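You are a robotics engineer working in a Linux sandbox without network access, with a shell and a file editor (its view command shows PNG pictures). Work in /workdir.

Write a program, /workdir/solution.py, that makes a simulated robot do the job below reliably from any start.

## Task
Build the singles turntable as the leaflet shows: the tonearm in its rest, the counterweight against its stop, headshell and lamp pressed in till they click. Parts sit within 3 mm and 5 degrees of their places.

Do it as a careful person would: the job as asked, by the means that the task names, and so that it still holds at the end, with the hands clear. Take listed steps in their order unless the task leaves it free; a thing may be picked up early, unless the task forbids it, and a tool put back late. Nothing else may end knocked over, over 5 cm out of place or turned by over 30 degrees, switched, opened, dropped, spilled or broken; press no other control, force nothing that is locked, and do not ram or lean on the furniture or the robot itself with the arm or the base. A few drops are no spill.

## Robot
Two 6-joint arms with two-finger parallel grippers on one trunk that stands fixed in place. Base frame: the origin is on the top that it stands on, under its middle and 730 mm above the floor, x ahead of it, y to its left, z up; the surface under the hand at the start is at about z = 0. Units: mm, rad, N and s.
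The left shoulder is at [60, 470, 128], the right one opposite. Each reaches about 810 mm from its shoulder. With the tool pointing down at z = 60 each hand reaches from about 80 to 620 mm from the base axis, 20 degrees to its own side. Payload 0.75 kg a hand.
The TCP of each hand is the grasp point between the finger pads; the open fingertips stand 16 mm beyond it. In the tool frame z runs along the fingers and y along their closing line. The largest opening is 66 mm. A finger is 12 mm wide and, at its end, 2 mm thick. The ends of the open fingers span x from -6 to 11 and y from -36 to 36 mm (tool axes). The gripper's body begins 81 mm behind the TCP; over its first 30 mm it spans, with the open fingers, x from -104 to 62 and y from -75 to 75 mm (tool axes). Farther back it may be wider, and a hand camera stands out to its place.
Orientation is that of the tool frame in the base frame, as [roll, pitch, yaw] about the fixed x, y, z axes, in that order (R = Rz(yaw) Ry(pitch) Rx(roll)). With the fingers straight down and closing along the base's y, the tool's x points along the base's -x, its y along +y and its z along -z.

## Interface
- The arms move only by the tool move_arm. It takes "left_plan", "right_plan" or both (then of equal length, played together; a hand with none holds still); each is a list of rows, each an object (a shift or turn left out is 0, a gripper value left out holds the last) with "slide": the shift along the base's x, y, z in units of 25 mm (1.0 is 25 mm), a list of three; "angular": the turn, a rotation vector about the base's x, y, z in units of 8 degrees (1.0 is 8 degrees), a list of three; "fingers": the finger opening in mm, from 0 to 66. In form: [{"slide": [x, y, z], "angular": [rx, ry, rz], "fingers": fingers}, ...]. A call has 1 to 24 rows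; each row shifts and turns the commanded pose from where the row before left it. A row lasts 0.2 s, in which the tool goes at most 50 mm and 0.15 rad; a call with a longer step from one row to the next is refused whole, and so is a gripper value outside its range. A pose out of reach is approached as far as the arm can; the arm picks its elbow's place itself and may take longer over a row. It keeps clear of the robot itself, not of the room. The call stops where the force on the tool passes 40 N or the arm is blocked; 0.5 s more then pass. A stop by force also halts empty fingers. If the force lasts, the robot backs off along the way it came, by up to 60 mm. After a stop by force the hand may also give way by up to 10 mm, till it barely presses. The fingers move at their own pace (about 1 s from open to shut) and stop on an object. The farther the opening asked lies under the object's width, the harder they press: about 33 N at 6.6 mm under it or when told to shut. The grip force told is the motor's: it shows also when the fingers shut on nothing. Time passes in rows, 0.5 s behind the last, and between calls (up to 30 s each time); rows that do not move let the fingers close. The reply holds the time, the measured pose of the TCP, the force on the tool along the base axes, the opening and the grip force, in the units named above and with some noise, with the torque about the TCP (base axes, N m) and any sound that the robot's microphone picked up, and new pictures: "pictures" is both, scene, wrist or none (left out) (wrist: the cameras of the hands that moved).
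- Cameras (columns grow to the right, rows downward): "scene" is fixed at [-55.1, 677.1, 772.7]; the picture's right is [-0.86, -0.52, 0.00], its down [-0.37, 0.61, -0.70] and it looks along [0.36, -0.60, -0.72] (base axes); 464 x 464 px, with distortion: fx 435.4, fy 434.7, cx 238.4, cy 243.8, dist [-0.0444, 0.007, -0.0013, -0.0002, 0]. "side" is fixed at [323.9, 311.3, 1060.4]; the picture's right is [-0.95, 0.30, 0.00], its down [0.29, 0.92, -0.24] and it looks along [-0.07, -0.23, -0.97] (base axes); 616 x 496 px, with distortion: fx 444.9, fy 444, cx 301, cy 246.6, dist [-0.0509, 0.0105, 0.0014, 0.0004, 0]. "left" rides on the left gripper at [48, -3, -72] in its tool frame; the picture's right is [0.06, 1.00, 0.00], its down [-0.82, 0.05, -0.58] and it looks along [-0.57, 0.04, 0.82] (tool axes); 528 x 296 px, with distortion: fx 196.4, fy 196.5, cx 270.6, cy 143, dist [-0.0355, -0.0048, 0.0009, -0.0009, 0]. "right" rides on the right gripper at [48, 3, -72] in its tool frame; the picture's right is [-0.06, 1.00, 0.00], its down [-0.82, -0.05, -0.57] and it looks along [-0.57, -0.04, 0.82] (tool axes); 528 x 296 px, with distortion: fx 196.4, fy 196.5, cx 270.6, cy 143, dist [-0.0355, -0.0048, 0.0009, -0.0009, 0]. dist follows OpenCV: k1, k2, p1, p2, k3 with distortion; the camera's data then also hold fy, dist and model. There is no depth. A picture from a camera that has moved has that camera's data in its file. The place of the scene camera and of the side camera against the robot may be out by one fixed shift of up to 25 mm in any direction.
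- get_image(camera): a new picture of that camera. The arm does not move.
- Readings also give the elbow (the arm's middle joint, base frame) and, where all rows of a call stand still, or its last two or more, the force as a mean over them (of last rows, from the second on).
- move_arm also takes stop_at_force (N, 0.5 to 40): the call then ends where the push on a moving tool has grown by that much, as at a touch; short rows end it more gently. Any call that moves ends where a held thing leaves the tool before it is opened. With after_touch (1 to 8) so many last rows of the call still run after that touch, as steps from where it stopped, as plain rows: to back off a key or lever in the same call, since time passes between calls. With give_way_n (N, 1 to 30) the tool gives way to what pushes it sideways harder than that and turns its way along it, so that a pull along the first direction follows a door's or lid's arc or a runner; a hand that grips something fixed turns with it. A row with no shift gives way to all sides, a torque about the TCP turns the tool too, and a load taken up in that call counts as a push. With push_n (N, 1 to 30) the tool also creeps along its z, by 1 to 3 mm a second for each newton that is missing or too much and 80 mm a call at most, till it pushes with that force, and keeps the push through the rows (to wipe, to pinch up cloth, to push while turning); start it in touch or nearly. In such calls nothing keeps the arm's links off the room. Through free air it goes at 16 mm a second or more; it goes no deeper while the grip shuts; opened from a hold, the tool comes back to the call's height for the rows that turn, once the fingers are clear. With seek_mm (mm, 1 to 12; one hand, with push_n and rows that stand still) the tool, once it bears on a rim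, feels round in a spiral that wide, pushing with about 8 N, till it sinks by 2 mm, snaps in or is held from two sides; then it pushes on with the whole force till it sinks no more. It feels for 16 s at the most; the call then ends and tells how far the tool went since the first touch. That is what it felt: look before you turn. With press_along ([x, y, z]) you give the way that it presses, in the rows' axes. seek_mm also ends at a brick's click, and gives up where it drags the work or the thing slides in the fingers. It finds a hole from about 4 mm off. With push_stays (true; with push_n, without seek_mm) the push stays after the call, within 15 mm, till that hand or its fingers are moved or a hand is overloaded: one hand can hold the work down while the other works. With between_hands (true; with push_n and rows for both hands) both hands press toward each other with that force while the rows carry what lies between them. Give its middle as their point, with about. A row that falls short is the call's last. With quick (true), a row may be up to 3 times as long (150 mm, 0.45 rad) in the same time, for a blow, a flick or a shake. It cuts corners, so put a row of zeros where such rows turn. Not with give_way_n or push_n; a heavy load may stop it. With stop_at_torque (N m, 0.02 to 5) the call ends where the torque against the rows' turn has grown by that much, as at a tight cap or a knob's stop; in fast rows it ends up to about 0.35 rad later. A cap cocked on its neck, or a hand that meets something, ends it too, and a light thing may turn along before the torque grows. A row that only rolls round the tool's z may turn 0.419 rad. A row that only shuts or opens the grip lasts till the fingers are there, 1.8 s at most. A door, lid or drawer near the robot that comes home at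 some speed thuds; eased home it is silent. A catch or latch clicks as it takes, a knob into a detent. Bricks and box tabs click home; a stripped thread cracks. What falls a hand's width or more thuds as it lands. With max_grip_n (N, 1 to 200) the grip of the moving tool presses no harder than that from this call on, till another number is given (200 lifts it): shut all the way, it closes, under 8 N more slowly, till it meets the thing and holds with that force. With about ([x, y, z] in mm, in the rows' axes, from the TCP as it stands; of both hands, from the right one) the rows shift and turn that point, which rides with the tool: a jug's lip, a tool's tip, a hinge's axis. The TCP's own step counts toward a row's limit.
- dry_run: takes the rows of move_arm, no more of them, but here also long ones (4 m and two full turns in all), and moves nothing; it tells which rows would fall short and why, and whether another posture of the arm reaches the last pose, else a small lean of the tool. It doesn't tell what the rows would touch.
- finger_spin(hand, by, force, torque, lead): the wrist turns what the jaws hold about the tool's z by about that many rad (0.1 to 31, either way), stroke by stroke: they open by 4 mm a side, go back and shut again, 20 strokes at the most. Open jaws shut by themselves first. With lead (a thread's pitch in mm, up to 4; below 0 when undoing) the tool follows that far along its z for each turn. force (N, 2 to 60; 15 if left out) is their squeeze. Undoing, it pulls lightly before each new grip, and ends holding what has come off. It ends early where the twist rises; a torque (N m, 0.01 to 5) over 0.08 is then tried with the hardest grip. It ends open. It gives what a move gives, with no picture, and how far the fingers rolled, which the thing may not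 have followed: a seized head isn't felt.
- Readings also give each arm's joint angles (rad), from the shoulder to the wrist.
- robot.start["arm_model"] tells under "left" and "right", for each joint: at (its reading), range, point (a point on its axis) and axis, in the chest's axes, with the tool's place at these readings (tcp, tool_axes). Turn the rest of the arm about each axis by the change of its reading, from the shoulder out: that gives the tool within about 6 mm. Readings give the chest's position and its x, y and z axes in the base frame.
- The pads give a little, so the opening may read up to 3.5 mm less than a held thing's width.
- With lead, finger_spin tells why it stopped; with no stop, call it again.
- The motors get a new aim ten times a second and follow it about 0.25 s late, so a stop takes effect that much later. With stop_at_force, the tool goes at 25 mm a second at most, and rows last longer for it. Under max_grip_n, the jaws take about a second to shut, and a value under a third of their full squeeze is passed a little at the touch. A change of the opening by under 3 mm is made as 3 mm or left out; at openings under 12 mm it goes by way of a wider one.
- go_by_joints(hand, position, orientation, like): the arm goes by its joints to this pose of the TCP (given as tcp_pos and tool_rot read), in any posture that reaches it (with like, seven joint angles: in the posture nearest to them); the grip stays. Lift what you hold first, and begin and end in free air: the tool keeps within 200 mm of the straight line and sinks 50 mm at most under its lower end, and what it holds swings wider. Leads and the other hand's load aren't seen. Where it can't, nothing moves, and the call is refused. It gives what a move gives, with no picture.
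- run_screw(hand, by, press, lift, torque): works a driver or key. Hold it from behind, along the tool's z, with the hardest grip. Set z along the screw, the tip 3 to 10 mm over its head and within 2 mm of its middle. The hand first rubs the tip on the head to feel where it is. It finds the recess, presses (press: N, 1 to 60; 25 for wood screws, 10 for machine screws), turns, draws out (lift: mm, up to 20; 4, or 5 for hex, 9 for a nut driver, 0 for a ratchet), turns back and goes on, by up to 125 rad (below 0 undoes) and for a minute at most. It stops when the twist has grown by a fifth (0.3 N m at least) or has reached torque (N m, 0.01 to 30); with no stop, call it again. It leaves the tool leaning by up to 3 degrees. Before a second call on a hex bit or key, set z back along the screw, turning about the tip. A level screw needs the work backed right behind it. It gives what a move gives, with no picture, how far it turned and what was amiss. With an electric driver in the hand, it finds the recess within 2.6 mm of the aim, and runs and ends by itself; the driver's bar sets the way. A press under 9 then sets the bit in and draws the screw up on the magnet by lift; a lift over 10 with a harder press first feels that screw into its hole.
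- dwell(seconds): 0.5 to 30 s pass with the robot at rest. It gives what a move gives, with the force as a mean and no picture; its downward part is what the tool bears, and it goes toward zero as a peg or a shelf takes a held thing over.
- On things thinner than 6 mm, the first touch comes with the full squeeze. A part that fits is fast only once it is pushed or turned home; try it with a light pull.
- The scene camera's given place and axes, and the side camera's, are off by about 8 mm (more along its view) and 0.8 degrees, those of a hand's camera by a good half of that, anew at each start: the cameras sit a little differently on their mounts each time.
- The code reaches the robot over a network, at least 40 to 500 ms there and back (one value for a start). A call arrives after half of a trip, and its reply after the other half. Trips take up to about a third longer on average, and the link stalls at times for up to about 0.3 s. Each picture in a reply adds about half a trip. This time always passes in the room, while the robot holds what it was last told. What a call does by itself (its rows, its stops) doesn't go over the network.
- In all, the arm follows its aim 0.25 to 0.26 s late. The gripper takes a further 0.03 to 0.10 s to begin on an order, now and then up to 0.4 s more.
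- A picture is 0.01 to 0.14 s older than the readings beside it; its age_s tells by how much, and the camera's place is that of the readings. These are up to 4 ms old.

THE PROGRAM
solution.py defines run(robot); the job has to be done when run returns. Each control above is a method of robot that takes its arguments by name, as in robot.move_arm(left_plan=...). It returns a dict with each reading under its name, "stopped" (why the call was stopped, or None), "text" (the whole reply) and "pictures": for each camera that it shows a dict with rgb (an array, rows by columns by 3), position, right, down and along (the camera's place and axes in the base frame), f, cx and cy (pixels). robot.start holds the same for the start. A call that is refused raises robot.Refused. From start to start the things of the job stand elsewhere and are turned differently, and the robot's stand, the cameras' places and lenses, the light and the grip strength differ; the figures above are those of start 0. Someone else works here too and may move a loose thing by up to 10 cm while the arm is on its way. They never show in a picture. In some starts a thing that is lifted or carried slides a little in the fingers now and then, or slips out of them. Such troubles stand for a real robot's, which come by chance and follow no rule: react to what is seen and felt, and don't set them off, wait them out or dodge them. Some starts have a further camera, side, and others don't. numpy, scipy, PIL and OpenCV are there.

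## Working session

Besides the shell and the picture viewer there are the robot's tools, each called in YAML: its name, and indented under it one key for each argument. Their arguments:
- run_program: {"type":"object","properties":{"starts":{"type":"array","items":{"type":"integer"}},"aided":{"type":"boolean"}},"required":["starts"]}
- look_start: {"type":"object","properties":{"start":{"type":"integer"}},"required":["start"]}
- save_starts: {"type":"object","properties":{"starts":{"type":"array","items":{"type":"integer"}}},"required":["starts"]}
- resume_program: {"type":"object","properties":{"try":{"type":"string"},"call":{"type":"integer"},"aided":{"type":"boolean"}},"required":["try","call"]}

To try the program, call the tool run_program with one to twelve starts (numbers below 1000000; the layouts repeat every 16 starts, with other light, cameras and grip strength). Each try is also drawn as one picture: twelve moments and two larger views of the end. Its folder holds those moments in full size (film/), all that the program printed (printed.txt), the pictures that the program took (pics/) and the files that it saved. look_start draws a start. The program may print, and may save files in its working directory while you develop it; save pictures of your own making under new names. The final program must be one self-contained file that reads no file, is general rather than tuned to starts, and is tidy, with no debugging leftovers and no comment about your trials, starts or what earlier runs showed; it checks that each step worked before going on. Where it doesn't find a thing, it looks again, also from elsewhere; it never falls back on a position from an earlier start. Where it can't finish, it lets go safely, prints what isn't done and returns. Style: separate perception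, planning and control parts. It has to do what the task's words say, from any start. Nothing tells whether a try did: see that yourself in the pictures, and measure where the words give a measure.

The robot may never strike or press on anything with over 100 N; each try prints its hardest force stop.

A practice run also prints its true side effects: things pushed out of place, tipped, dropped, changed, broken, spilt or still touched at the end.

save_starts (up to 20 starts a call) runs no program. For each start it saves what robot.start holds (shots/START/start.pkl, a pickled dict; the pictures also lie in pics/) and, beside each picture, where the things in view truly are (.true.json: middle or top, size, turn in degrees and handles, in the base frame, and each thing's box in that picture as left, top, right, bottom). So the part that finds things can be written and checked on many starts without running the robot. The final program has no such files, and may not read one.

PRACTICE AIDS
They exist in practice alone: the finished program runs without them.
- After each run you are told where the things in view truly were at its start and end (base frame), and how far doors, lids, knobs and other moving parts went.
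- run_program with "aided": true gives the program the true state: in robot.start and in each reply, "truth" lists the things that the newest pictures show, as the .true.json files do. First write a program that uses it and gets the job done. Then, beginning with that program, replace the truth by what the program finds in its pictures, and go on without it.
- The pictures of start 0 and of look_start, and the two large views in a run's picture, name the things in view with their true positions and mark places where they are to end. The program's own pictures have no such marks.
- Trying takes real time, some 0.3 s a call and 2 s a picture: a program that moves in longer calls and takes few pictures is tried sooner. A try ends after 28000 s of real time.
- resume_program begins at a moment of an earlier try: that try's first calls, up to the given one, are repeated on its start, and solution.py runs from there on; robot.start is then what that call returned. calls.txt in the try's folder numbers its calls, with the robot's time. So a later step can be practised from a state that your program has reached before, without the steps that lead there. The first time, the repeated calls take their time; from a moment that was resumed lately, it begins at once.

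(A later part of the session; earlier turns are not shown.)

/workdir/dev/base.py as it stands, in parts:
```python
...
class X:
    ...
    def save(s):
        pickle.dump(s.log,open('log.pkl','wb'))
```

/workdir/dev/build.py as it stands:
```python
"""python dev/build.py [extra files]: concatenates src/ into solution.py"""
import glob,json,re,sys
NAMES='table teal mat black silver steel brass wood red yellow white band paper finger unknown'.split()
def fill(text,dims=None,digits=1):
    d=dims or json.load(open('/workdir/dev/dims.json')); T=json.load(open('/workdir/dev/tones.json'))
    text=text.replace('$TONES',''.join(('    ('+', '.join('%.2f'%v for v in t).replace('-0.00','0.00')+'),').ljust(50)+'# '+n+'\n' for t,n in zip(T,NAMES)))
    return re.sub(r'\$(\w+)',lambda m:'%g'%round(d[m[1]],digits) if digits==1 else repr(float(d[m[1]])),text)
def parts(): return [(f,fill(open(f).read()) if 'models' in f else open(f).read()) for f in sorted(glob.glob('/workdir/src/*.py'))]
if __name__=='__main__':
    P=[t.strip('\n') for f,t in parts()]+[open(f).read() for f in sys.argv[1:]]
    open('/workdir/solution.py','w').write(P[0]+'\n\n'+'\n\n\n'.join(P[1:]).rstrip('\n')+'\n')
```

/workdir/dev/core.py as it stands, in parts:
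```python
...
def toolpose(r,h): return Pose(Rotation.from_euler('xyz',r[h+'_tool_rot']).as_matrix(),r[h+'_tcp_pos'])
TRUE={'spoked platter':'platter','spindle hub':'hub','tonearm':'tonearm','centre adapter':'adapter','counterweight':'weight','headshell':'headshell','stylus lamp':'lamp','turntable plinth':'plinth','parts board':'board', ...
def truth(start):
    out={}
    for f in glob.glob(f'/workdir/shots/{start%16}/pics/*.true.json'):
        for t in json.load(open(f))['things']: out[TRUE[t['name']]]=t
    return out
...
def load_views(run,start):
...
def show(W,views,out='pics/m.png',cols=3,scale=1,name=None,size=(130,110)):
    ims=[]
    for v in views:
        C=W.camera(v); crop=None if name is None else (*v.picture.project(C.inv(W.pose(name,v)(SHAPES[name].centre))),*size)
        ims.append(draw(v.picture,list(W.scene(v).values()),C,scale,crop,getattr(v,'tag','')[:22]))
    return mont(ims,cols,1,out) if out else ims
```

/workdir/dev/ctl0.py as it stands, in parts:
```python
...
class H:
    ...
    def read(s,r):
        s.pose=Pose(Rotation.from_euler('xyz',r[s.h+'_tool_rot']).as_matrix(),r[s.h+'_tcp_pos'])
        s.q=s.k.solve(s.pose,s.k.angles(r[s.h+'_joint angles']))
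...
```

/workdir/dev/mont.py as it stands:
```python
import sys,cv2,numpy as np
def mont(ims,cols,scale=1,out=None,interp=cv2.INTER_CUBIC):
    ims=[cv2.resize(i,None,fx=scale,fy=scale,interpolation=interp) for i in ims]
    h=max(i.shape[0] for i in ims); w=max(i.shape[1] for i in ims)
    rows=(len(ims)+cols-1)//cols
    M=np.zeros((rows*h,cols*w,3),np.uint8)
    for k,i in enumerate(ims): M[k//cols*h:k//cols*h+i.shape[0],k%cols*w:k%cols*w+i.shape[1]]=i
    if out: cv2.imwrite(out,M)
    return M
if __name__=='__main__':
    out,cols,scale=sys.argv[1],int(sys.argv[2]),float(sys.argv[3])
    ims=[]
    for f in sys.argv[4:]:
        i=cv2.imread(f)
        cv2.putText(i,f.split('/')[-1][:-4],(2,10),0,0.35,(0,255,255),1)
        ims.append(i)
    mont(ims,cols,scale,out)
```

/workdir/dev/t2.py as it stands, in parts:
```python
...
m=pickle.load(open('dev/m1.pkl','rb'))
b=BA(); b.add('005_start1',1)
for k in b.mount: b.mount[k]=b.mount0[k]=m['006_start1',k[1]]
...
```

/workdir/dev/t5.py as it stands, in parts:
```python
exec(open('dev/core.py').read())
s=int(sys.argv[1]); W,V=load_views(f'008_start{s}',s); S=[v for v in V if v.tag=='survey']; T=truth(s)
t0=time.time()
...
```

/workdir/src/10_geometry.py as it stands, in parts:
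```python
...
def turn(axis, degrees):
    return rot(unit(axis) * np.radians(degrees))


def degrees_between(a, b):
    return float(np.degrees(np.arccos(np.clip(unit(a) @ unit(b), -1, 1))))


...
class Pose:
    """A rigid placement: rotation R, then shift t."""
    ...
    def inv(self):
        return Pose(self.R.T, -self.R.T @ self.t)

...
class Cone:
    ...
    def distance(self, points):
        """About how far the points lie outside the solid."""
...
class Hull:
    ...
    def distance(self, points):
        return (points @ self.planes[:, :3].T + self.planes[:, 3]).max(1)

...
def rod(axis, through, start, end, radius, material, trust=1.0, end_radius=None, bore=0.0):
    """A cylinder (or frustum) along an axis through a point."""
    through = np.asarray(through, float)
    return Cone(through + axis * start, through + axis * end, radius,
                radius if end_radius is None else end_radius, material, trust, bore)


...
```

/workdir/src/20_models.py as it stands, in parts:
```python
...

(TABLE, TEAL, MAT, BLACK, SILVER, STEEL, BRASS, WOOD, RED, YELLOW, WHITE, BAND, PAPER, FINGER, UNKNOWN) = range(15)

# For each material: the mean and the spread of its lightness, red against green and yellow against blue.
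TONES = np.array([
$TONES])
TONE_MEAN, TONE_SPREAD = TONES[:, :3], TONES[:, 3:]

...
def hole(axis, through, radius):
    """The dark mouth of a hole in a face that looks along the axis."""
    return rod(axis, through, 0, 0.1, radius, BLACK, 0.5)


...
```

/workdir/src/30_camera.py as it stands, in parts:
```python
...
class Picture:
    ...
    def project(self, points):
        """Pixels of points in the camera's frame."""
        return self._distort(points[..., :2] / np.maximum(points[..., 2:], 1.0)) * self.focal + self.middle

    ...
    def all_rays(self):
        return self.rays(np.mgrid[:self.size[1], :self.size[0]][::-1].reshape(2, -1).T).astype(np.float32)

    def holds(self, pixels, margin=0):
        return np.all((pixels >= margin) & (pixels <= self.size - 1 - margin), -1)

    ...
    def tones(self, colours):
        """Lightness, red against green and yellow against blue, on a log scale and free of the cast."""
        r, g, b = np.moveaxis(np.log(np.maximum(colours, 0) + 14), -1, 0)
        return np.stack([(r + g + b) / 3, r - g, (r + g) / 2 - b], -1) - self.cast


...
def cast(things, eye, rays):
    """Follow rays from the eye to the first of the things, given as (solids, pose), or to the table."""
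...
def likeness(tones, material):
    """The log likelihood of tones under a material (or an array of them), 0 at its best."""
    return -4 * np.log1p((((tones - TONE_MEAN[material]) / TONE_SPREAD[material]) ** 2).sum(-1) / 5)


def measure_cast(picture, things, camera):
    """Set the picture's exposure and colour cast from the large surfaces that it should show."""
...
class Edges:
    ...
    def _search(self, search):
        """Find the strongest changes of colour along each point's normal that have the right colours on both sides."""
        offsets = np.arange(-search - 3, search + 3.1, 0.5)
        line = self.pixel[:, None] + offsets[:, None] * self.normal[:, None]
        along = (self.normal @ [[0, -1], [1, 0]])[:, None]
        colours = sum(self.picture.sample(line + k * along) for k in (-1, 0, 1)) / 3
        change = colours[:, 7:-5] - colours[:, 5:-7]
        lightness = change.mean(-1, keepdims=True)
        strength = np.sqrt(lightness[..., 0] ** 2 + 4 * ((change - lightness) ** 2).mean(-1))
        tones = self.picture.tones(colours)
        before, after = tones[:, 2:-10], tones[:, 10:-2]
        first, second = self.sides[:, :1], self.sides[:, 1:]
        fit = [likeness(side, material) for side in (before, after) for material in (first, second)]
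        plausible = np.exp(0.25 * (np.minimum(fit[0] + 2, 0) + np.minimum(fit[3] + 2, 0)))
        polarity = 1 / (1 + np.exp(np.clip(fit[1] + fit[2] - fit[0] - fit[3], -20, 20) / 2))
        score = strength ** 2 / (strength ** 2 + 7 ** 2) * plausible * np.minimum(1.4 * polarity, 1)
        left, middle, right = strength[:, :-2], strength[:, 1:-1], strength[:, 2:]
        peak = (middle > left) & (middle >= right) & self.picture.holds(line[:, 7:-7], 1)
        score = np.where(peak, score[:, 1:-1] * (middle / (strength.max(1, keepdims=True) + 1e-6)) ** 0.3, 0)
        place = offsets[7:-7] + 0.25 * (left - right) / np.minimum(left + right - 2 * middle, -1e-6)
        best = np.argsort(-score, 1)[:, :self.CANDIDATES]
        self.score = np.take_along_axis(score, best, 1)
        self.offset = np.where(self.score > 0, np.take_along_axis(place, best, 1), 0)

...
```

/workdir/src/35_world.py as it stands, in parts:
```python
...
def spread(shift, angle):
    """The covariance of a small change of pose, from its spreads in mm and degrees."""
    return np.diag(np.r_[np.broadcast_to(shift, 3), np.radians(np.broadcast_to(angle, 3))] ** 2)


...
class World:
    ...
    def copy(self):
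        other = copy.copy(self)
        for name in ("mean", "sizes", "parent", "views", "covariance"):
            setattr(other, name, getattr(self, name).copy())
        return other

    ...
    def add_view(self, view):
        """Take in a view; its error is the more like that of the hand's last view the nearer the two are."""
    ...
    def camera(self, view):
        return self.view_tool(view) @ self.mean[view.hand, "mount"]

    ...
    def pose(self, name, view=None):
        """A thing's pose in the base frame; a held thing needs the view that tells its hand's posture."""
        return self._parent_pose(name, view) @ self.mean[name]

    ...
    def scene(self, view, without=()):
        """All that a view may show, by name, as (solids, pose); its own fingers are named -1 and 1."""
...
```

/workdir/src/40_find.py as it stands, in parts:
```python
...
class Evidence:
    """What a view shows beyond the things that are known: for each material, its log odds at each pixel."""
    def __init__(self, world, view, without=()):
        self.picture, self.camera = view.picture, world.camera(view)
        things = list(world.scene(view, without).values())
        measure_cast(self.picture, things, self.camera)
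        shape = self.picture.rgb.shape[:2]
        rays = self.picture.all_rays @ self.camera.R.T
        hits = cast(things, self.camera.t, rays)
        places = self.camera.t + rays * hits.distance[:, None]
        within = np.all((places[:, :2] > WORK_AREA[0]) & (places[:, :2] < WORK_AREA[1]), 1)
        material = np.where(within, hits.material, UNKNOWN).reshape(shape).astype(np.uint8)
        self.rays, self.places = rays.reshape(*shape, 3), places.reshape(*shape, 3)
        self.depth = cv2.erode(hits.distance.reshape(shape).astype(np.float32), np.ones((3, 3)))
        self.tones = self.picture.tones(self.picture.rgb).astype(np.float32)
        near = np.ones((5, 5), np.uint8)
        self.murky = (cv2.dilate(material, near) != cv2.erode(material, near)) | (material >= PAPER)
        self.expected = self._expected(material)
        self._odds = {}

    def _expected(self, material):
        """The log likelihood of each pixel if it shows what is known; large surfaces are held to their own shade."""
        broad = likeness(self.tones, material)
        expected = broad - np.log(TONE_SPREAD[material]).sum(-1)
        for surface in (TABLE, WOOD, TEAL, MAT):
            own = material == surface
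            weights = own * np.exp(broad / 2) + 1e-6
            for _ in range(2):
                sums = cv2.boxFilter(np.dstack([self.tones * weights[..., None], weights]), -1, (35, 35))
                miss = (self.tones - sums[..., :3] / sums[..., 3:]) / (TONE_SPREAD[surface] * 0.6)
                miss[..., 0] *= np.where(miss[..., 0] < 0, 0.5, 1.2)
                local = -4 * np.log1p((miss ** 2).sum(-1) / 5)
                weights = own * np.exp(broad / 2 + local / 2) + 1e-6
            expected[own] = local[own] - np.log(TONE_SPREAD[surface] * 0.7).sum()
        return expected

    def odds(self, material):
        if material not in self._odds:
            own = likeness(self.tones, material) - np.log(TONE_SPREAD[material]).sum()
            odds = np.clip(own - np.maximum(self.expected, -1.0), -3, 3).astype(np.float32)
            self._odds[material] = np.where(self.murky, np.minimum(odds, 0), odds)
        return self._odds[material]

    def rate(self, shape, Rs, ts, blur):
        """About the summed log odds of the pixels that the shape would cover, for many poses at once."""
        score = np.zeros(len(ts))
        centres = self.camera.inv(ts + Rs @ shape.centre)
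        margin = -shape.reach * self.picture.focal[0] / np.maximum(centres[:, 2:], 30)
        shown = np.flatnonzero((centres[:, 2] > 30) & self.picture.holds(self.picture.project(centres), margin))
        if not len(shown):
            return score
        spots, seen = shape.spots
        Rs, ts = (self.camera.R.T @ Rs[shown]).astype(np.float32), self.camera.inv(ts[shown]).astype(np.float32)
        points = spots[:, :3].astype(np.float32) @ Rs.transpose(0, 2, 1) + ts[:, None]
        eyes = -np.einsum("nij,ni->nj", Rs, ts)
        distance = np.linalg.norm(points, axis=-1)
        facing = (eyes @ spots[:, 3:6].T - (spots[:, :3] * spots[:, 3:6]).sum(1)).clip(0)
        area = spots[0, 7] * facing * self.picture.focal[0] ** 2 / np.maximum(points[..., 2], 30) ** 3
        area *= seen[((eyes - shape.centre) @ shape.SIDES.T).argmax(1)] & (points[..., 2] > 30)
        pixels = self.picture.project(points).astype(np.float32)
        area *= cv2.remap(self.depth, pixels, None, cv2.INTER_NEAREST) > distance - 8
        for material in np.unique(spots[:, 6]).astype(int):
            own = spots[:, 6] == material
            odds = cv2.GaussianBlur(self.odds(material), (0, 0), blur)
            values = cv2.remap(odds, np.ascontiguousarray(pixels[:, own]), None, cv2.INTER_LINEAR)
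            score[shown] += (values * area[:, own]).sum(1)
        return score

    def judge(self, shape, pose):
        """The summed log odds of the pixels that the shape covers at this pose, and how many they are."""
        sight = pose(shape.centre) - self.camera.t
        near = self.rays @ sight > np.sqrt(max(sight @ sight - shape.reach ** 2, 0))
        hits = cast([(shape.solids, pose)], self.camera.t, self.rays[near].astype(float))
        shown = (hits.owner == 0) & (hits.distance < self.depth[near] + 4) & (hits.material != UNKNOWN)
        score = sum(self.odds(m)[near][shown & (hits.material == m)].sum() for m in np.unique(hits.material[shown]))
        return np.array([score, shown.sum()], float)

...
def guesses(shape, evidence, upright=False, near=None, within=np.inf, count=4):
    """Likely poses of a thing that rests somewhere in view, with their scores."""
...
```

View /workdir/pics/m.png

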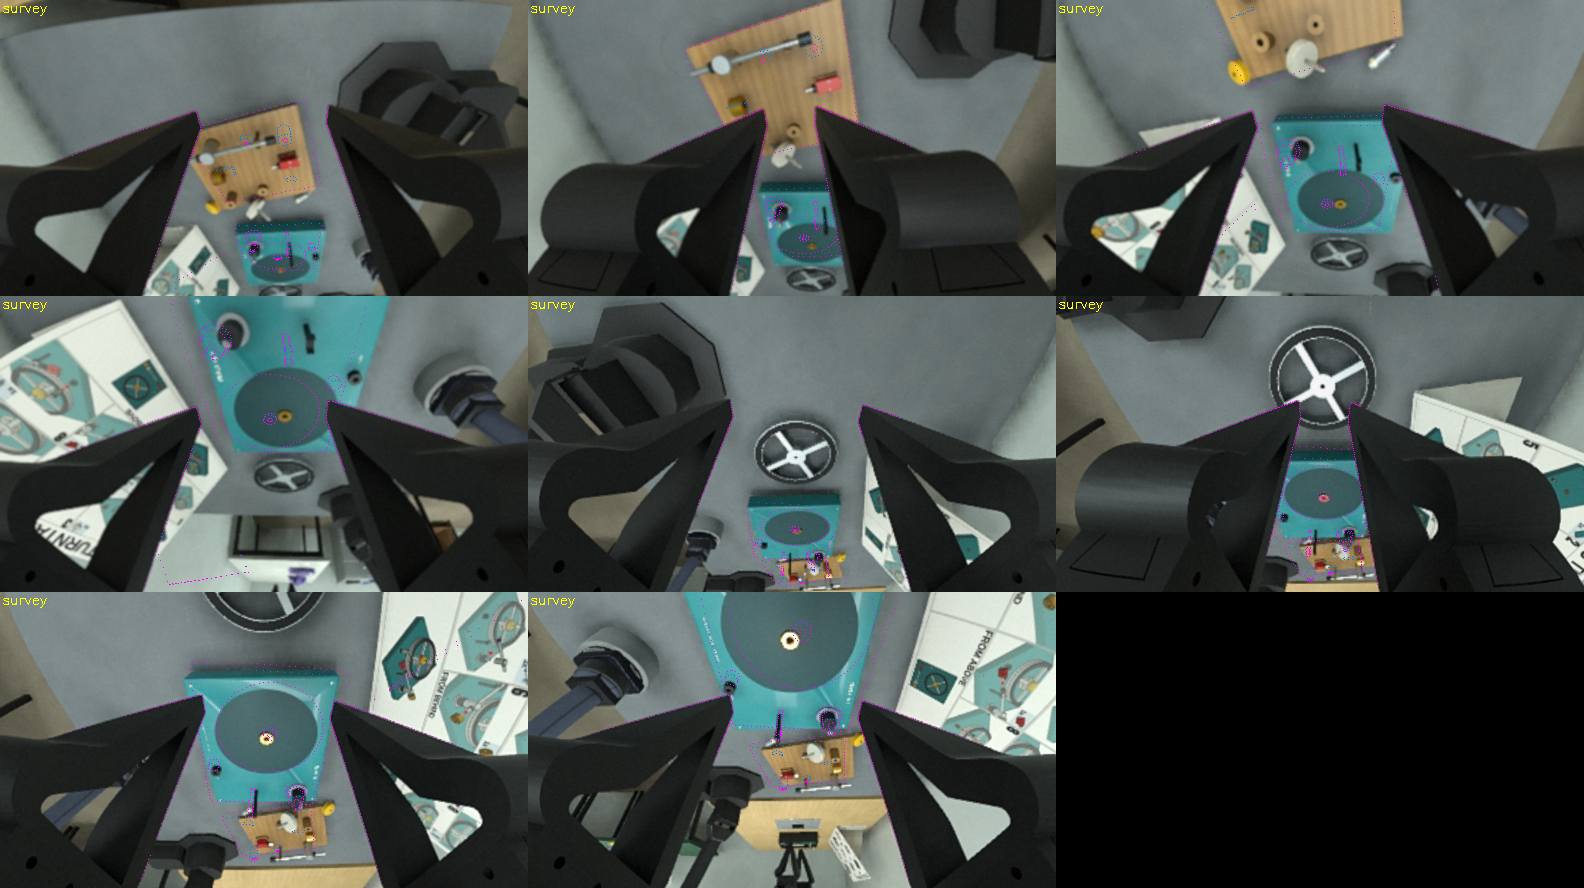

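```bash
cd /workdir && python - <<'E'
s=open('src/40_find.py').read()
s=s.replace('''            weights = own * np.exp(broad / 2) + 1e-6
            for _ in range(2):
                sums = cv2.boxFilter(np.dstack([self.tones * weights[..., None], weights]), -1, (35, 35))
                miss = (self.tones - sums[..., :3] / sums[..., 3:]) / (TONE_SPREAD[surface] * 0.6)
''','''            weights = own * np.exp(broad / 2)
            for _ in range(2):
                sums = cv2.boxFilter(np.dstack([self.tones * weights[..., None], weights]), -1, (35, 35))
                shade = (sums[..., :3] + 0.02 * TONE_MEAN[surface]) / (sums[..., 3:] + 0.02)
                miss = (self.tones - shade) / (TONE_SPREAD[surface] * 0.6)
''').replace("weights = own * np.exp(broad / 2 + local / 2) + 1e-6","weights = own * np.exp(broad / 2 + local / 2)")
open('src/40_find.py','w').write(s)
E
cat > dev/gt.py <<'E'
"""truth-started fit of a logged run -> dev/gt/<run>.pkl"""
exec(open('dev/core.py').read())
def flat(t,off=(0,0,0),z=None):
    R=turn(Z,t['yaw']+90); p=Pose(R,np.array(t['centre'])+R@off)
    if z is not None: p.t[2]=z
    return p
def make(run,s):
    W,V=load_views(run,s); T=truth(s); S=[v for v in V if v.tag=='survey'] or V[::4]
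    for v in V: W.add_view(v)
    prior={}
    def put(n,p,c): W.put(n,p,c); prior[n]=(p,c)
    W0=W.copy()
    W.fit(V,[-1,1],((16,(8,5,3)),(5,(2,1.2,.8))))
    if 'plinth' in T: put('plinth',flat(T['plinth'],z=0),spread((.5,.5,.02),(.01,.01,.2)))
    else: put('plinth',Pose(t={13:(275,-100,0),14:(275,-100,0),15:(275,0,0)}[s]),spread((10,10,.02),(.01,.01,.2)))
    put('board',flat(T['board'],z=0),spread((.5,.5,.02),(.01,.01,.3)))
    for n,c in CRADLES.items(): put(n,W.mean['board']@c,spread(1.5,1.5))
    put('platter',flat(T['platter'],z=0),spread((.5,.5,.02),(.01,.01,1)))
    W.fit(S,['plinth','board'],((30,(18,12,9)),(16,(7,5,4)),(8,(3,2,1.5))))
    if 'leaflet' in T: put('leaflet',flat(T['leaflet'],z=0),spread((1,1,.02),(.01,.01,.4)))
    W.covariance=block_diag(W0.covariance,*[c for p,c in prior.values()])
    r=W.fit(V,['plinth','board','platter','tonearm','headshell','weight',-1,1],((10,(5,4,3)),(6,(2.5,2,1.5)),(4,(1.2,.8,.8))))
    for n in('adapter','hub','lamp'):
        c=np.array(T[n]['centre']); near=sorted(V,key=lambda v:np.linalg.norm(W.camera(v).t-c))
        near=[v for v in near if v.picture.holds(v.picture.project(W.camera(v).inv(c)),5)][:5]
        E=[Evidence(W,v) for v in near]; g=guesses(SHAPES[n],E,False,c,25); best=[]
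        g+=[(p@Pose(t=SHAPES[n].centre)@Pose(turn(X,180))@Pose(t=-SHAPES[n].centre),0) for p,_ in g[:1]]
        for p,sc in g:
            w=W.copy(); w.put(n,p,spread(4,10)); sup=w.fit(near,[n])[n]; p=w.mean[n]
            best.append((sum(e.judge(SHAPES[n],p) for e in E)[0],sup.share,p,sc))
        best.sort(key=lambda b:-b[0])
        print(s,n,'tilt',T[n]['tilt'],[(round(b[0]),round(b[1],2),round(np.linalg.norm(b[2](SHAPES[n].centre)-c),1),round(degrees_between(b[2].R[:,2],Z))) for b in best])
        ok=[b for b in best if abs(degrees_between(b[2].R[:,2],Z)-T[n]['tilt'])<15] or best
        put(n,ok[0][2],spread(2,8)); W.fit(near,[n])
    print({k:round(float(v.share),2) for k,v in r.items()},np.degrees(W.mean['right','joints'][:6]).round(1),np.degrees(W.mean['left','joints'][:6]).round(1))
    for n,(p,c) in prior.items(): W0.put(n,p,c)
    for v in V: v.picture.__dict__.pop('all_rays',None)
    pickle.dump((W,W0),open(f'dev/gt/{run}.pkl','wb'))
if __name__=='__main__':
    os.makedirs('dev/gt',exist_ok=True)
    for s in sys.argv[1:]: make(f'008_start{s}' if s!='1' else '005_start1',int(s))
E
export OMP_NUM_THREADS=1 OPENBLAS_NUM_THREADS=1; (python dev/gt.py 2 3 4 7 > /tmp/a.txt 2>&1 & python dev/gt.py 9 10 14 15 > /tmp/b.txt 2>&1; wait); cat /tmp/a.txt /tmp/b.txt | sed 's/np.float64//g'
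```

```text
2 adapter tilt 180 [(8978, (0.54), (2.1), 178), (8881, (0.53), (2.7), 162), (8802, (0.57), (5.5), 1), (8694, (0.53), (1.9), 155), (8530, (0.55), (3.4), 134)]
2 hub tilt 0 [(-1315, (0.32), (23.9), 95), (-1660, (0.27), (24.9), 118), (-2392, (0.28), (8.9), 102), (-2514, (0.29), (8.1), 77), (-2768, (0.26), (9.7), 104)]
2 lamp tilt 90 [(3789, (0.69), (0.5), 90), (3262, (0.58), (1.0), 104), (3235, (0.56), (1.0), 108), (2869, (0.48), (10.8), 92), (2859, (0.39), (9.7), 80)]
{'plinth': 0.66, 'board': 0.72, 'platter': 0.59, 'tonearm': 0.65, 'headshell': 0.63, 'weight': 0.72, -1: 0.77, 1: 0.76} [-0.5  0.1  0.1  1.1 -0.4  2.8] [ 1.4  0.2 -0.3 -2.7  1.5  0.6]
3 adapter tilt 0 [(8319, (0.68), (1.8), 0), (8231, (0.67), (5.6), 179), (8222, (0.63), (5.7), 174), (8220, (0.64), (5.6), 176), (7805, (0.62), (7.5), 151)]
3 hub tilt 0 [(9942, (0.68), (5.4), 179), (9916, (0.73), (2.8), 0), (8973, (0.55), (3.0), 11), (7334, (0.39), (2.7), 46), (7148, (0.31), (12.9), 65)]
3 lamp tilt 90 [(1520, (0.66), (0.6), 91), (1204, (0.57), (13.2), 146), (1171, (0.54), (17.8), 153), (371, (0.42), (10.8), 93), (292, (0.5), (0.7), 103)]
{'plinth': 0.64, 'board': 0.75, 'platter': 0.6, 'tonearm': 0.69, 'headshell': 0.63, 'weight': 0.75, -1: 0.78, 1: 0.79} [ 1.   0.2 -0.5 -2.8 -0.2  0.3] [ 1.7 -0.1 -0.1 -4.3  0.4  0.6]
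4 adapter tilt 38 [(9994, (0.69), (1.9), 37), (9642, (0.69), (3.6), 144), (9513, (0.51), (2.3), 43), (7601, (0.57), (6.2), 72), (7556, (0.52), (13.0), 116)]
4 hub tilt 0 [(36080, (0.78), (1.4), 0), (36070, (0.75), (5.0), 179), (32780, (0.49), (1.5), 27), (32667, (0.48), (1.8), 16), (32025, (0.43), (0.7), 28)]
4 lamp tilt 90 [(7919, (0.71), (1.0), 94), (7617, (0.62), (1.1), 79), (6725, (0.45), (9.8), 78), (6318, (0.43), (11.0), 96), (5555, (0.43), (1.4), 91)]
{'plinth': 0.63, 'board': 0.64, 'platter': 0.57, 'tonearm': 0.64, 'headshell': 0.67, 'weight': 0.71, -1: 0.78, 1: 0.79} [ 0.7  0.3 -1.1 -2.4  1.2  3. ] [ 2.  -1.1  0.1 -5.9 -1.  -1.2]
7 adapter tilt 41 [(7617, (0.62), (1.3), 40), (7187, (0.65), (2.8), 140), (7175, (0.65), (3.1), 142), (6055, (0.48), (10.8), 125), (5574, (0.47), (10.5), 88)]
7 hub tilt 0 [(13585, (0.73), (1.4), 0), (13404, (0.64), (3.8), 175), (13268, (0.68), (1.9), 9), (12631, (0.5), (1.8), 29), (12571, (0.47), (0.7), 18)]
7 lamp tilt 130 [(61, (0.76), (28.9), 80), (0, 0.0, (40.3), 103), (0, 0.0, (32.3), 120), (-122, (0.47), (25.3), 94), (-434, (0.33), (25.3), 99)]
{'plinth': 0.63, 'board': 0.67, 'platter': 0.56, 'tonearm': 0.68, 'headshell': 0.66, 'weight': 0.72, -1: 0.77, 1: 0.78} [-0.6 -0.5 -0.7  1.3 -0.5  0.8] [-1.6  0.3  0.   3.5 -1.   0.4]
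9 adapter tilt 35 [(10157, (0.66), (3.9), 147), (9946, (0.58), (3.0), 141), (9615, (0.55), (0.4), 26), (9200, (0.44), (5.9), 58), (8464, (0.42), (7.1), 102)]
9 hub tilt 0 [(17861, (0.76), (2.1), 0), (17819, (0.75), (5.7), 179), (16949, (0.54), (2.6), 28), (16693, (0.47), (1.4), 31), (16273, (0.49), (3.4), 39)]
9 lamp tilt 90 [(1186, (0.5), (6.3), 125), (868, (0.59), (1.6), 93), (767, (0.57), (3.9), 102), (514, (0.41), (1.8), 73), (-17, (0.43), (2.4), 97)]
{'plinth': 0.65, 'board': 0.69, 'platter': 0.61, 'tonearm': 0.66, 'headshell': 0.61, 'weight': 0.74, -1: 0.81, 1: 0.77} [-0.3  0.7 -0.8  0.1  1.1 -1.3] [ 1.4  1.  -1.5 -1.2  3.3  0.7]
10 adapter tilt 0 [(8570, (0.64), (0.6), 2), (8559, (0.51), (3.2), 19), (8501, (0.62), (4.2), 178), (8167, (0.49), (2.0), 21), (7966, (0.5), (4.5), 141)]
10 hub tilt 28 [(22454, (0.67), (2.6), 27), (21941, (0.59), (2.1), 35), (21244, (0.48), (2.7), 37), (21229, (0.5), (2.7), 9), (21181, (0.49), (5.1), 144)]
10 lamp tilt 90 [(6639, (0.6), (1.5), 95), (5232, (0.44), (10.7), 87), (4976, (0.37), (6.9), 97), (4698, (0.47), (4.0), 68), (4003, (0.37), (1.3), 90)]
{'plinth': 0.62, 'board': 0.67, 'platter': 0.57, 'tonearm': 0.65, 'headshell': 0.63, 'weight': 0.77, -1: 0.77, 1: 0.76} [ 1.3  0.2 -0.7 -3.5 -0.4  1.7] [ 0.7 -0.7  0.7 -2.7 -1.8 -2.5]
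14 adapter tilt 0 [(6375, (0.5), (3.5), 170), (6309, (0.49), (3.4), 159), (6280, (0.55), (2.4), 2), (6214, (0.46), (3.9), 151), (5398, (0.54), (5.4), 134)]
14 hub tilt 90 [(6098, (0.56), (3.4), 94), (5646, (0.6), (0.4), 89), (5328, (0.4), (3.1), 106), (2406, (0.29), (5.0), 85), (1758, (0.29), (7.6), 13)]
14 lamp tilt 90 [(4849, (0.64), (1.4), 93), (4838, (0.6), (1.1), 95), (4028, (0.43), (10.7), 82), (3979, (0.37), (6.0), 108), (3676, (0.53), (1.7), 98)]
{'plinth': 0.6, 'board': 0.67, 'platter': 0.57, 'tonearm': 0.63, 'headshell': 0.61, 'weight': 0.67, -1: 0.78, 1: 0.76} [-2.   0.2 -0.4  4.7  1.2  2.1] [ 0.9 -0.3  0.2 -2.3 -0.5 -1.3]
15 adapter tilt 31 [(8864, (0.65), (1.3), 31), (8611, (0.65), (2.6), 150), (7967, (0.47), (4.1), 51), (7679, (0.47), (9.1), 113), (7596, (0.45), (8.6), 138)]
15 hub tilt 54 [(20097, (0.75), (0.9), 54), (19763, (0.71), (4.8), 125), (19747, (0.71), (4.7), 125), (13155, (0.38), (2.0), 34), (10565, (0.28), (2.6), 16)]
15 lamp tilt 90 [(2251, (0.61), (1.7), 93), (2205, (0.6), (0.4), 87), (1323, (0.47), (5.3), 67), (998, (0.47), (2.1), 106), (962, (0.47), (1.9), 105)]
{'plinth': 0.62, 'board': 0.64, 'platter': 0.57, 'tonearm': 0.67, 'headshell': 0.63, 'weight': 0.73, -1: 0.79, 1: 0.78} [ 1.2 -0.1 -0.  -3.2 -0.4  0.5] [-0.  -0.   0.4 -0.7 -1.1  3.4]
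```

```bash
cd /workdir && cat > dev/v3.py <<'E'
exec(open('dev/core.py').read())
ims=[]
for a in sys.argv[1:]:
    s,n=a.split(':'); W,W0=pickle.load(open(f'dev/gt/008_start{s}.pkl','rb')); c=W.pose(n)(SHAPES[n].centre)
    near=sorted([v for v in W.views if v.picture.holds(v.picture.project(W.camera(v).inv(c)),5)],key=lambda v:(n not in v.tag,np.linalg.norm(W.camera(v).t-c)))[:4]
    ims+=show(W,near,None,scale=3,name=n,size=(128,90))
mont(ims,4,1,'pics/m.png')
E
python dev/v3.py 2:hub 7:lamp 9:lamp 9:adapter 14:hub
```

```text
(no output)
```

View /workdir/pics/m.png

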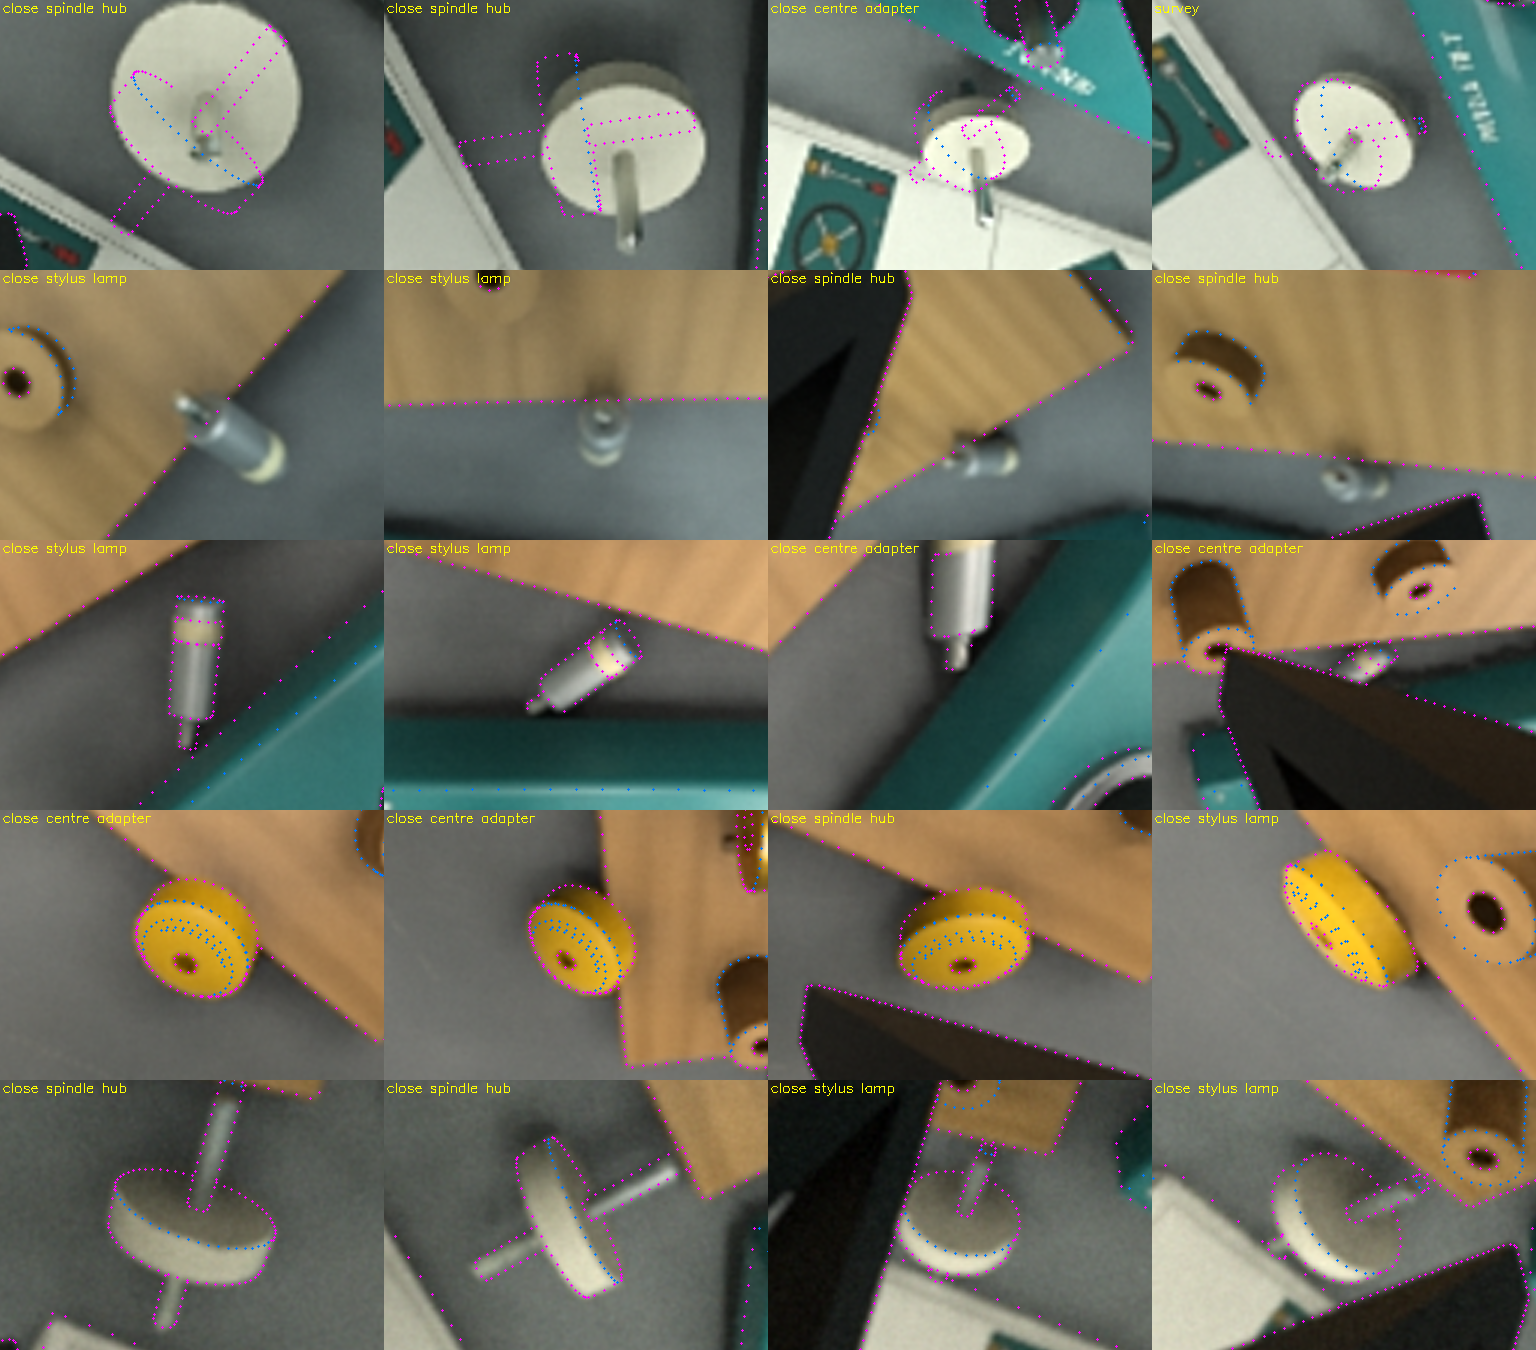

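```bash
cd /workdir && cat > dev/tones.py <<'E'
exec(open('dev/core.py').read())
BAD=eval(os.environ.get('BAD','{}'))
rows=[]
for f in sorted(glob.glob('dev/gt/*.pkl')):
    W,_=pickle.load(open(f,'rb')); s=int(f.split('start')[1][:-4])
    for vi,v in enumerate(W.views[::1 if len(W.views)<25 else 3]):
        sc=W.scene(v); C=W.camera(v); th=list(sc.values()); names=list(sc); p=v.picture; measure_cast(p,th,C)
        rays=p.all_rays@C.R.T; h=cast(th,C.t,rays); del p.all_rays; P=C.t+rays*h.distance[:,None]
        m=np.where(np.all((P[:,:2]>WORK_AREA[0])&(P[:,:2]<WORK_AREA[1]),1),h.material,UNKNOWN)
        for n in BAD.get(s,()): m[h.owner==names.index(n)]=UNKNOWN
        m=m.reshape(296,528).astype(np.uint8); k=np.ones((3,3),np.uint8); good=((cv2.dilate(m,k)==cv2.erode(m,k))&(m!=UNKNOWN)).ravel()&(h.distance<520)
        t=p.tones(p.rgb).reshape(-1,3); m=m.ravel()
        own=np.array([list(SHAPES).index(n) if n in SHAPES else -1 for n in names]+[-1])[h.owner]
        for mm in range(14):
          for o in np.unique(own[good&(m==mm)]):
            i=np.flatnonzero(good&(m==mm)&(own==o)); i=RANDOM.permutation(i)[:300]
            rows.append(np.c_[np.tile([s,vi,mm,o],(len(i),1)),t[i],h.normal[i,2],np.tile(p.cast,(len(i),1))])
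R=np.vstack(rows); np.save('/tmp/tones.npy',R)
T=json.load(open('dev/tones.json'))
for mm in range(14):
    r=R[R[:,2]==mm]; q=np.percentile(r[:,4:7],[7,50,93],axis=0); up=r[:,7]>.7
    mean=(q[0]+q[2]+2*q[1])/4; sp=(q[2]-q[0])/2/1.6; T[mm]=list(mean)+list(np.maximum(sp,(.1,.025,.03)))
    print(build.NAMES[mm].ljust(7),len(r),'mean',mean,'spread',sp,'up',np.median(r[up,4:7],0) if up.any() else '','side',np.median(r[~up,4:7],0) if (~up).any() else '','corr',np.corrcoef(r[:,4:7].T)[[0,0,1],[1,2,2]])
    if mm in(SILVER,STEEL,BLACK,BRASS):
        for o in np.unique(r[:,3]): print('        ',list(SHAPES)[int(o)].ljust(10),(r[:,3]==o).sum(),np.percentile(r[r[:,3]==o,4:7],[7,50,93],axis=0).T.ravel())
print('cast',np.percentile(R[:,8:],[0,5,50,95,100],axis=0).T)
if len(sys.argv)>1: json.dump(T,open('dev/tones.json','w'))
E
BAD="{2:['hub'],7:['lamp']}" python dev/tones.py w > /dev/null; BAD="{2:['hub'],7:['lamp']}" python dev/tones.py w
```

```text
table   38400 mean [ 4.72 -0.08 -0.08] spread [0.14 0.01 0.01] up [ 4.77 -0.08 -0.08] side  corr [0.2  0.09 0.73]
teal    35700 mean [ 4.59 -0.68 -0.39] spread [0.31 0.12 0.06] up [ 4.79 -0.67 -0.39] side [ 4.07 -0.76 -0.42] corr [0.55 0.46 0.98]
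mat     28701 mean [ 4.42 -0.38 -0.25] spread [0.09 0.06 0.03] up [ 4.43 -0.37 -0.24] side  corr [0.66 0.62 0.93]
black   37876 mean [ 3.82 -0.11 -0.  ] spread [0.3  0.21 0.23] up [ 4.01 -0.07 -0.07] side [ 3.54 -0.21 -0.14] corr [ 0.23 -0.1   0.78]
         plinth     20386 [ 3.29  3.64  4.27 -0.67 -0.18 -0.07 -0.38 -0.12 -0.06]
         board      1959 [3.09 3.38 3.88 0.18 0.25 0.33 0.41 0.62 0.87]
         platter    10900 [ 3.75  4.    4.18 -0.09 -0.06 -0.04 -0.09 -0.07 -0.05]
         adapter    262 [3.27 3.66 3.89 0.22 0.27 0.38 0.8  1.49 1.93]
         tonearm    2655 [ 3.55  4.05  4.52 -0.1  -0.05  0.09 -0.09 -0.04  0.23]
         weight     431 [3.03 3.28 3.8  0.23 0.39 0.59 0.65 0.99 1.27]
         headshell  1283 [ 3.57  4.12  4.57 -0.09 -0.03  0.21 -0.08 -0.03  0.19]
silver  36107 mean [ 4.76 -0.07 -0.04] spread [0.37 0.06 0.08] up [ 4.99 -0.08 -0.08] side [ 4.56 -0.08 -0.08] corr [ 0.15 -0.04  0.85]
         plinth     8438 [ 4.36  4.84  5.15 -0.36 -0.11 -0.08 -0.23 -0.1  -0.08]
         platter    11353 [ 3.74  4.48  5.35 -0.12 -0.08 -0.05 -0.11 -0.08 -0.07]
         tonearm    8177 [ 4.41  4.9   5.3  -0.09 -0.04  0.09 -0.08 -0.03  0.24]
         lamp       8139 [ 4.48  4.99  5.37 -0.1  -0.07 -0.01 -0.09 -0.06  0.04]
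steel   14753 mean [ 4.73 -0.09 -0.02] spread [0.34 0.08 0.08] up [ 4.98 -0.07 -0.04] side [ 4.62 -0.06 -0.  ] corr [0.42 0.18 0.87]
         plinth     4861 [ 3.9   4.4   5.05 -0.36 -0.13 -0.04 -0.23 -0.08  0.03]
         hub        5169 [ 4.46  4.88  5.14 -0.09 -0.03  0.07 -0.06  0.06  0.2 ]
         tonearm    3008 [ 4.62  4.92  5.22 -0.11 -0.08 -0.02 -0.08 -0.06  0.04]
         headshell  838 [ 4.65  5.07  5.38 -0.07 -0.03  0.03 -0.05 -0.01  0.14]
         lamp       877 [ 4.45  4.97  5.29 -0.08 -0.02  0.03 -0.04 -0.    0.12]
brass   12348 mean [4.49 0.19 0.93] spread [0.42 0.14 0.41] up [4.55 0.16 0.93] side [4.07 0.34 1.22] corr [-0.59 -0.81  0.81]
         plinth     3096 [ 3.89  4.75  5.34 -0.06  0.03  0.17  0.03  0.6   0.89]
         weight     9252 [3.92 4.31 4.96 0.13 0.2  0.44 0.75 1.09 1.54]
wood    24539 mean [4.76 0.17 0.39] spread [0.18 0.02 0.05] up [4.85 0.17 0.39] side [4.2  0.19 0.48] corr [-0.32 -0.44  0.85]
red     6997 mean [4.5  0.79 0.5 ] spread [0.4  0.17 0.18] up [4.74 0.74 0.4 ] side [3.78 0.97 0.77] corr [-0.68 -0.91  0.86]
yellow  13279 mean [4.68 0.17 1.22] spread [0.26 0.02 0.23] up [4.81 0.16 1.23] side [4.58 0.18 1.33] corr [-0.6  -0.38  0.64]
white   13676 mean [ 5.14 -0.02  0.04] spread [0.24 0.02 0.03] up [ 5.31 -0.02  0.03] side [ 4.91 -0.02  0.05] corr [-0.27 -0.67  0.7 ]
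band    1335 mean [ 5.14 -0.01  0.13] spread [0.22 0.01 0.04] up [ 5.28 -0.01  0.12] side [4.95 0.   0.17] corr [-0.23 -0.69  0.41]
paper   21532 mean [ 5.09 -0.12 -0.05] spread [0.31 0.11 0.06] up  side [ 5.27 -0.04 -0.01] corr [0.71 0.57 0.93]
finger  38400 mean [ 3.56 -0.06 -0.02] spread [0.23 0.05 0.05] up [4.74 0.02 0.1 ] side [ 3.61 -0.06 -0.03] corr [-0.11 -0.09  0.71]
cast [[-0.12 -0.04  0.1   0.21  0.29]
 [-0.04 -0.04  0.    0.07  0.08]
 [ 0.02  0.02  0.05  0.12  0.12]]
```

```bash
cd /workdir && python - <<'E'
import re,json,numpy as np
s=open('src/20_models.py').read()
s=s.replace("(TABLE, TEAL, MAT, BLACK, SILVER, STEEL, BRASS, WOOD, RED, YELLOW, WHITE, BAND, PAPER, FINGER, UNKNOWN) = range(15)","(TABLE, TEAL, MAT, BLACK, SILVER, STEEL, BRASS, WOOD, RED, YELLOW, WHITE, BAND, HOLE, PAPER, FINGER,\n UNKNOWN) = range(16)")
s=s.replace('''# For each material: the mean and the spread of its lightness, red against green and yellow against blue.
''','''# For each material: its mean lightness, red against green and yellow against blue, then the lower triangle
# of the Cholesky factor of their covariance.
''').replace("TONE_MEAN, TONE_SPREAD = TONES[:, :3], TONES[:, 3:]","""TONE_MEAN = TONES[:, :3]
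TONE_WHITENING = np.linalg.inv([[[a, 0, 0], [b, c, 0], [d, e, f]] for a, b, c, d, e, f in TONES[:, 3:]])
TONE_PEAK = np.log(np.linalg.det(TONE_WHITENING))""").replace("rod(axis, through, 0, 0.1, radius, BLACK, 0.5)","rod(axis, through, 0, 0.1, radius, HOLE, 0.5)")
open('src/20_models.py','w').write(s)
s=open('src/30_camera.py').read()
s=s.replace("    return -4 * np.log1p((((tones - TONE_MEAN[material]) / TONE_SPREAD[material]) ** 2).sum(-1) / 5)\n","    miss = np.einsum(\"...ij,...j->...i\", TONE_WHITENING[material], tones - TONE_MEAN[material])\n    return -4 * np.log1p((miss ** 2).sum(-1) / 5)\n")
s=s.replace("plausible = np.exp(0.25 * (np.minimum(fit[0] + 2, 0) + np.minimum(fit[3] + 2, 0)))","plausible = np.exp(0.2 * (np.minimum(fit[0] + 5, 0) + np.minimum(fit[3] + 5, 0)))")
open('src/30_camera.py','w').write(s)
s=open('src/40_find.py').read()
a=s.index('    def _expected'); b=s.index('    def rate')
s=s[:a]+'''    def _expected(self, material):
        """The log likelihood of each pixel if it shows what is known; large surfaces are held to their own shade."""
        broad = likeness(self.tones, material)
        expected = broad + TONE_PEAK[material]
        for surface in (TABLE, WOOD, TEAL, MAT):
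            own = material == surface
            weights = own * np.exp(broad / 3)
            for _ in range(2):
                sums = cv2.boxFilter(np.dstack([self.tones * weights[..., None], weights]), -1, (31, 31))
                shade = (sums[..., :3] + 0.02 * TONE_MEAN[surface]) / (sums[..., 3:] + 0.02)
                miss = (self.tones - shade) @ TONE_WHITENING[surface].T
                miss[..., 0] *= np.where(miss[..., 0] < 0, 0.7, 2.0)
                local = -4 * np.log1p((miss ** 2).sum(-1) / 5)
                weights = own * np.exp((broad + local) / 3)
            expected[own] = local[own] + TONE_PEAK[surface]
        return expected

'''+s[b:]
s=s.replace('''        self.tones = self.picture.tones(self.picture.rgb).astype(np.float32)''','''        self.tones = self.picture.tones(self.picture.smooth)''')
s=s.replace('''        self.murky = (cv2.dilate(material, near) != cv2.erode(material, near)) | (material >= PAPER)
        self.expected = self._expected(material)
        self._odds = {}
''','''        murky = (cv2.dilate(material, near) != cv2.erode(material, near)) | (material >= PAPER)
        chances = np.array([np.exp(likeness(self.tones, m) + TONE_PEAK[m]) for m in range(UNKNOWN + 1)])
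        otherwise = np.exp(self._expected(material)) + 0.04 * chances.sum(0)
        self.odds = np.log(chances / otherwise + 0.1).astype(np.float32)
        self.odds[:, murky] = np.minimum(self.odds[:, murky], 0)
''')
s=s.replace("self.odds(material)","self.odds[material]").replace("score = sum(self.odds(m)[near][shown & (hits.material == m)].sum() for m in np.unique(hits.material[shown]))\n        return np.array([score, shown.sum()], float)","odds = self.odds[:, near][hits.material[shown], shown]\n        return np.array([odds.sum(), len(odds)], float)")
open('src/40_find.py','w').write(s)
s=open('dev/build.py').read()
s=s.replace("band paper","band hole paper").replace("('    ('+', '.join('%.2f'%v for v in t).replace('-0.00','0.00')+'),').ljust(50)","('    ('+', '.join('%.3f'%v for v in t).replace('-0.000','0.000')+'),').ljust(80)")
open('dev/build.py','w').write(s)
T=json.load(open('dev/tones.json')); T.insert(12,[3.4,.1,.3,.35,.2,.5])
json.dump([t[:3]+[t[3],0,t[4],0,0,t[5]] for t in T],open('dev/tones.json','w'))
s=open('dev/tones.py').read()
s=s.replace("for mm in range(14):\n          for","for mm in range(15):\n          for").replace("t=p.tones(p.rgb)","t=p.tones(p.smooth)")
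s=s[:s.index("for mm in range(14):")]+'''for mm in range(15):
    x=R[R[:,2]==mm,4:7]; mu=np.median(x,0); C=np.cov(x.T)
    for _ in range(30):
        w=(4+3)/(4+np.einsum('ni,ij,nj->n',x-mu,np.linalg.inv(C),x-mu)); mu=w@x/w.sum(); C=((x-mu).T*w)@(x-mu)/len(x)+np.diag([.03,.006,.006])**2
    C=C*1.3+np.diag([.1,.01,.012])**2; L=np.linalg.cholesky(C); T[mm]=list(mu)+list(L[np.tril_indices(3)])
    print(build.NAMES[mm].ljust(7),len(x),np.array2string(np.array(T[mm]),precision=3))
if len(sys.argv)>1: json.dump(T,open('dev/tones.json','w'))
'''
open('dev/tones.py','w').write(s)
E
BAD="{2:['hub'],7:['lamp']}" python dev/tones.py w
cat > dev/v4.py <<'E'
exec(open('dev/core.py').read())
ims=[]
for a in sys.argv[1:]:
    s,i=a.split(':'); W,W0=pickle.load(open(f'dev/gt/008_start{s}.pkl','rb')); v=W.views[int(i)]
    e=Evidence(W,v,('hub','lamp','adapter'))
    ims+=[v.picture.rgb[:170,60:468,::-1].astype(np.uint8)]+[np.dstack([np.clip(-o*60,0,255),np.clip(o*80,0,255),np.clip(o*80,0,255)]).astype(np.uint8)[:170,60:468] for o in e.odds[[SILVER,WHITE,BAND]]]
mont(ims,4,1,'pics/m.png')
E
python dev/v4.py 7:2 7:14 9:2 2:2 3:2 14:2
```

```text
table   38400 [ 4.712 -0.081 -0.082  0.167  0.002  0.017  0.001  0.005  0.018]
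teal    35700 [ 4.578 -0.685 -0.395  0.373  0.072  0.114  0.032  0.059  0.018]
mat     28701 [ 4.375 -0.374 -0.246  0.15   0.034  0.059  0.017  0.029  0.018]
black   35095 [ 3.868 -0.123 -0.096  0.32   0.061  0.107  0.027  0.058  0.026]
silver  36107 [ 4.802 -0.079 -0.071  0.411  0.008  0.044  0.001  0.041  0.033]
steel   14753 [ 4.767 -0.068 -0.012  0.342  0.026  0.066  0.008  0.072  0.043]
brass   12348 [ 4.379  0.204  0.998  0.4   -0.096  0.077 -0.278  0.125  0.163]
wood    24539 [ 4.779  0.168  0.391  0.184 -0.006  0.022 -0.019  0.041  0.043]
red     6997 [ 4.605  0.751  0.428  0.374 -0.142  0.145 -0.151  0.067  0.048]
yellow  13279 [ 4.689  0.168  1.233  0.235 -0.014  0.021 -0.097  0.109  0.184]
white   13676 [ 5.173 -0.02   0.033  0.231 -0.001  0.018 -0.013  0.009  0.022]
band    1335 [ 5.146 -0.009  0.127  0.227 -0.002  0.019 -0.025  0.008  0.035]
hole    3265 [ 3.442  0.243  0.654  0.298 -0.049  0.108 -0.04   0.24   0.204]
paper   21532 [ 5.203 -0.053 -0.02   0.248  0.055  0.063  0.027  0.033  0.019]
finger  38400 [ 3.54  -0.063 -0.028  0.257 -0.007  0.043 -0.008  0.036  0.035]
```

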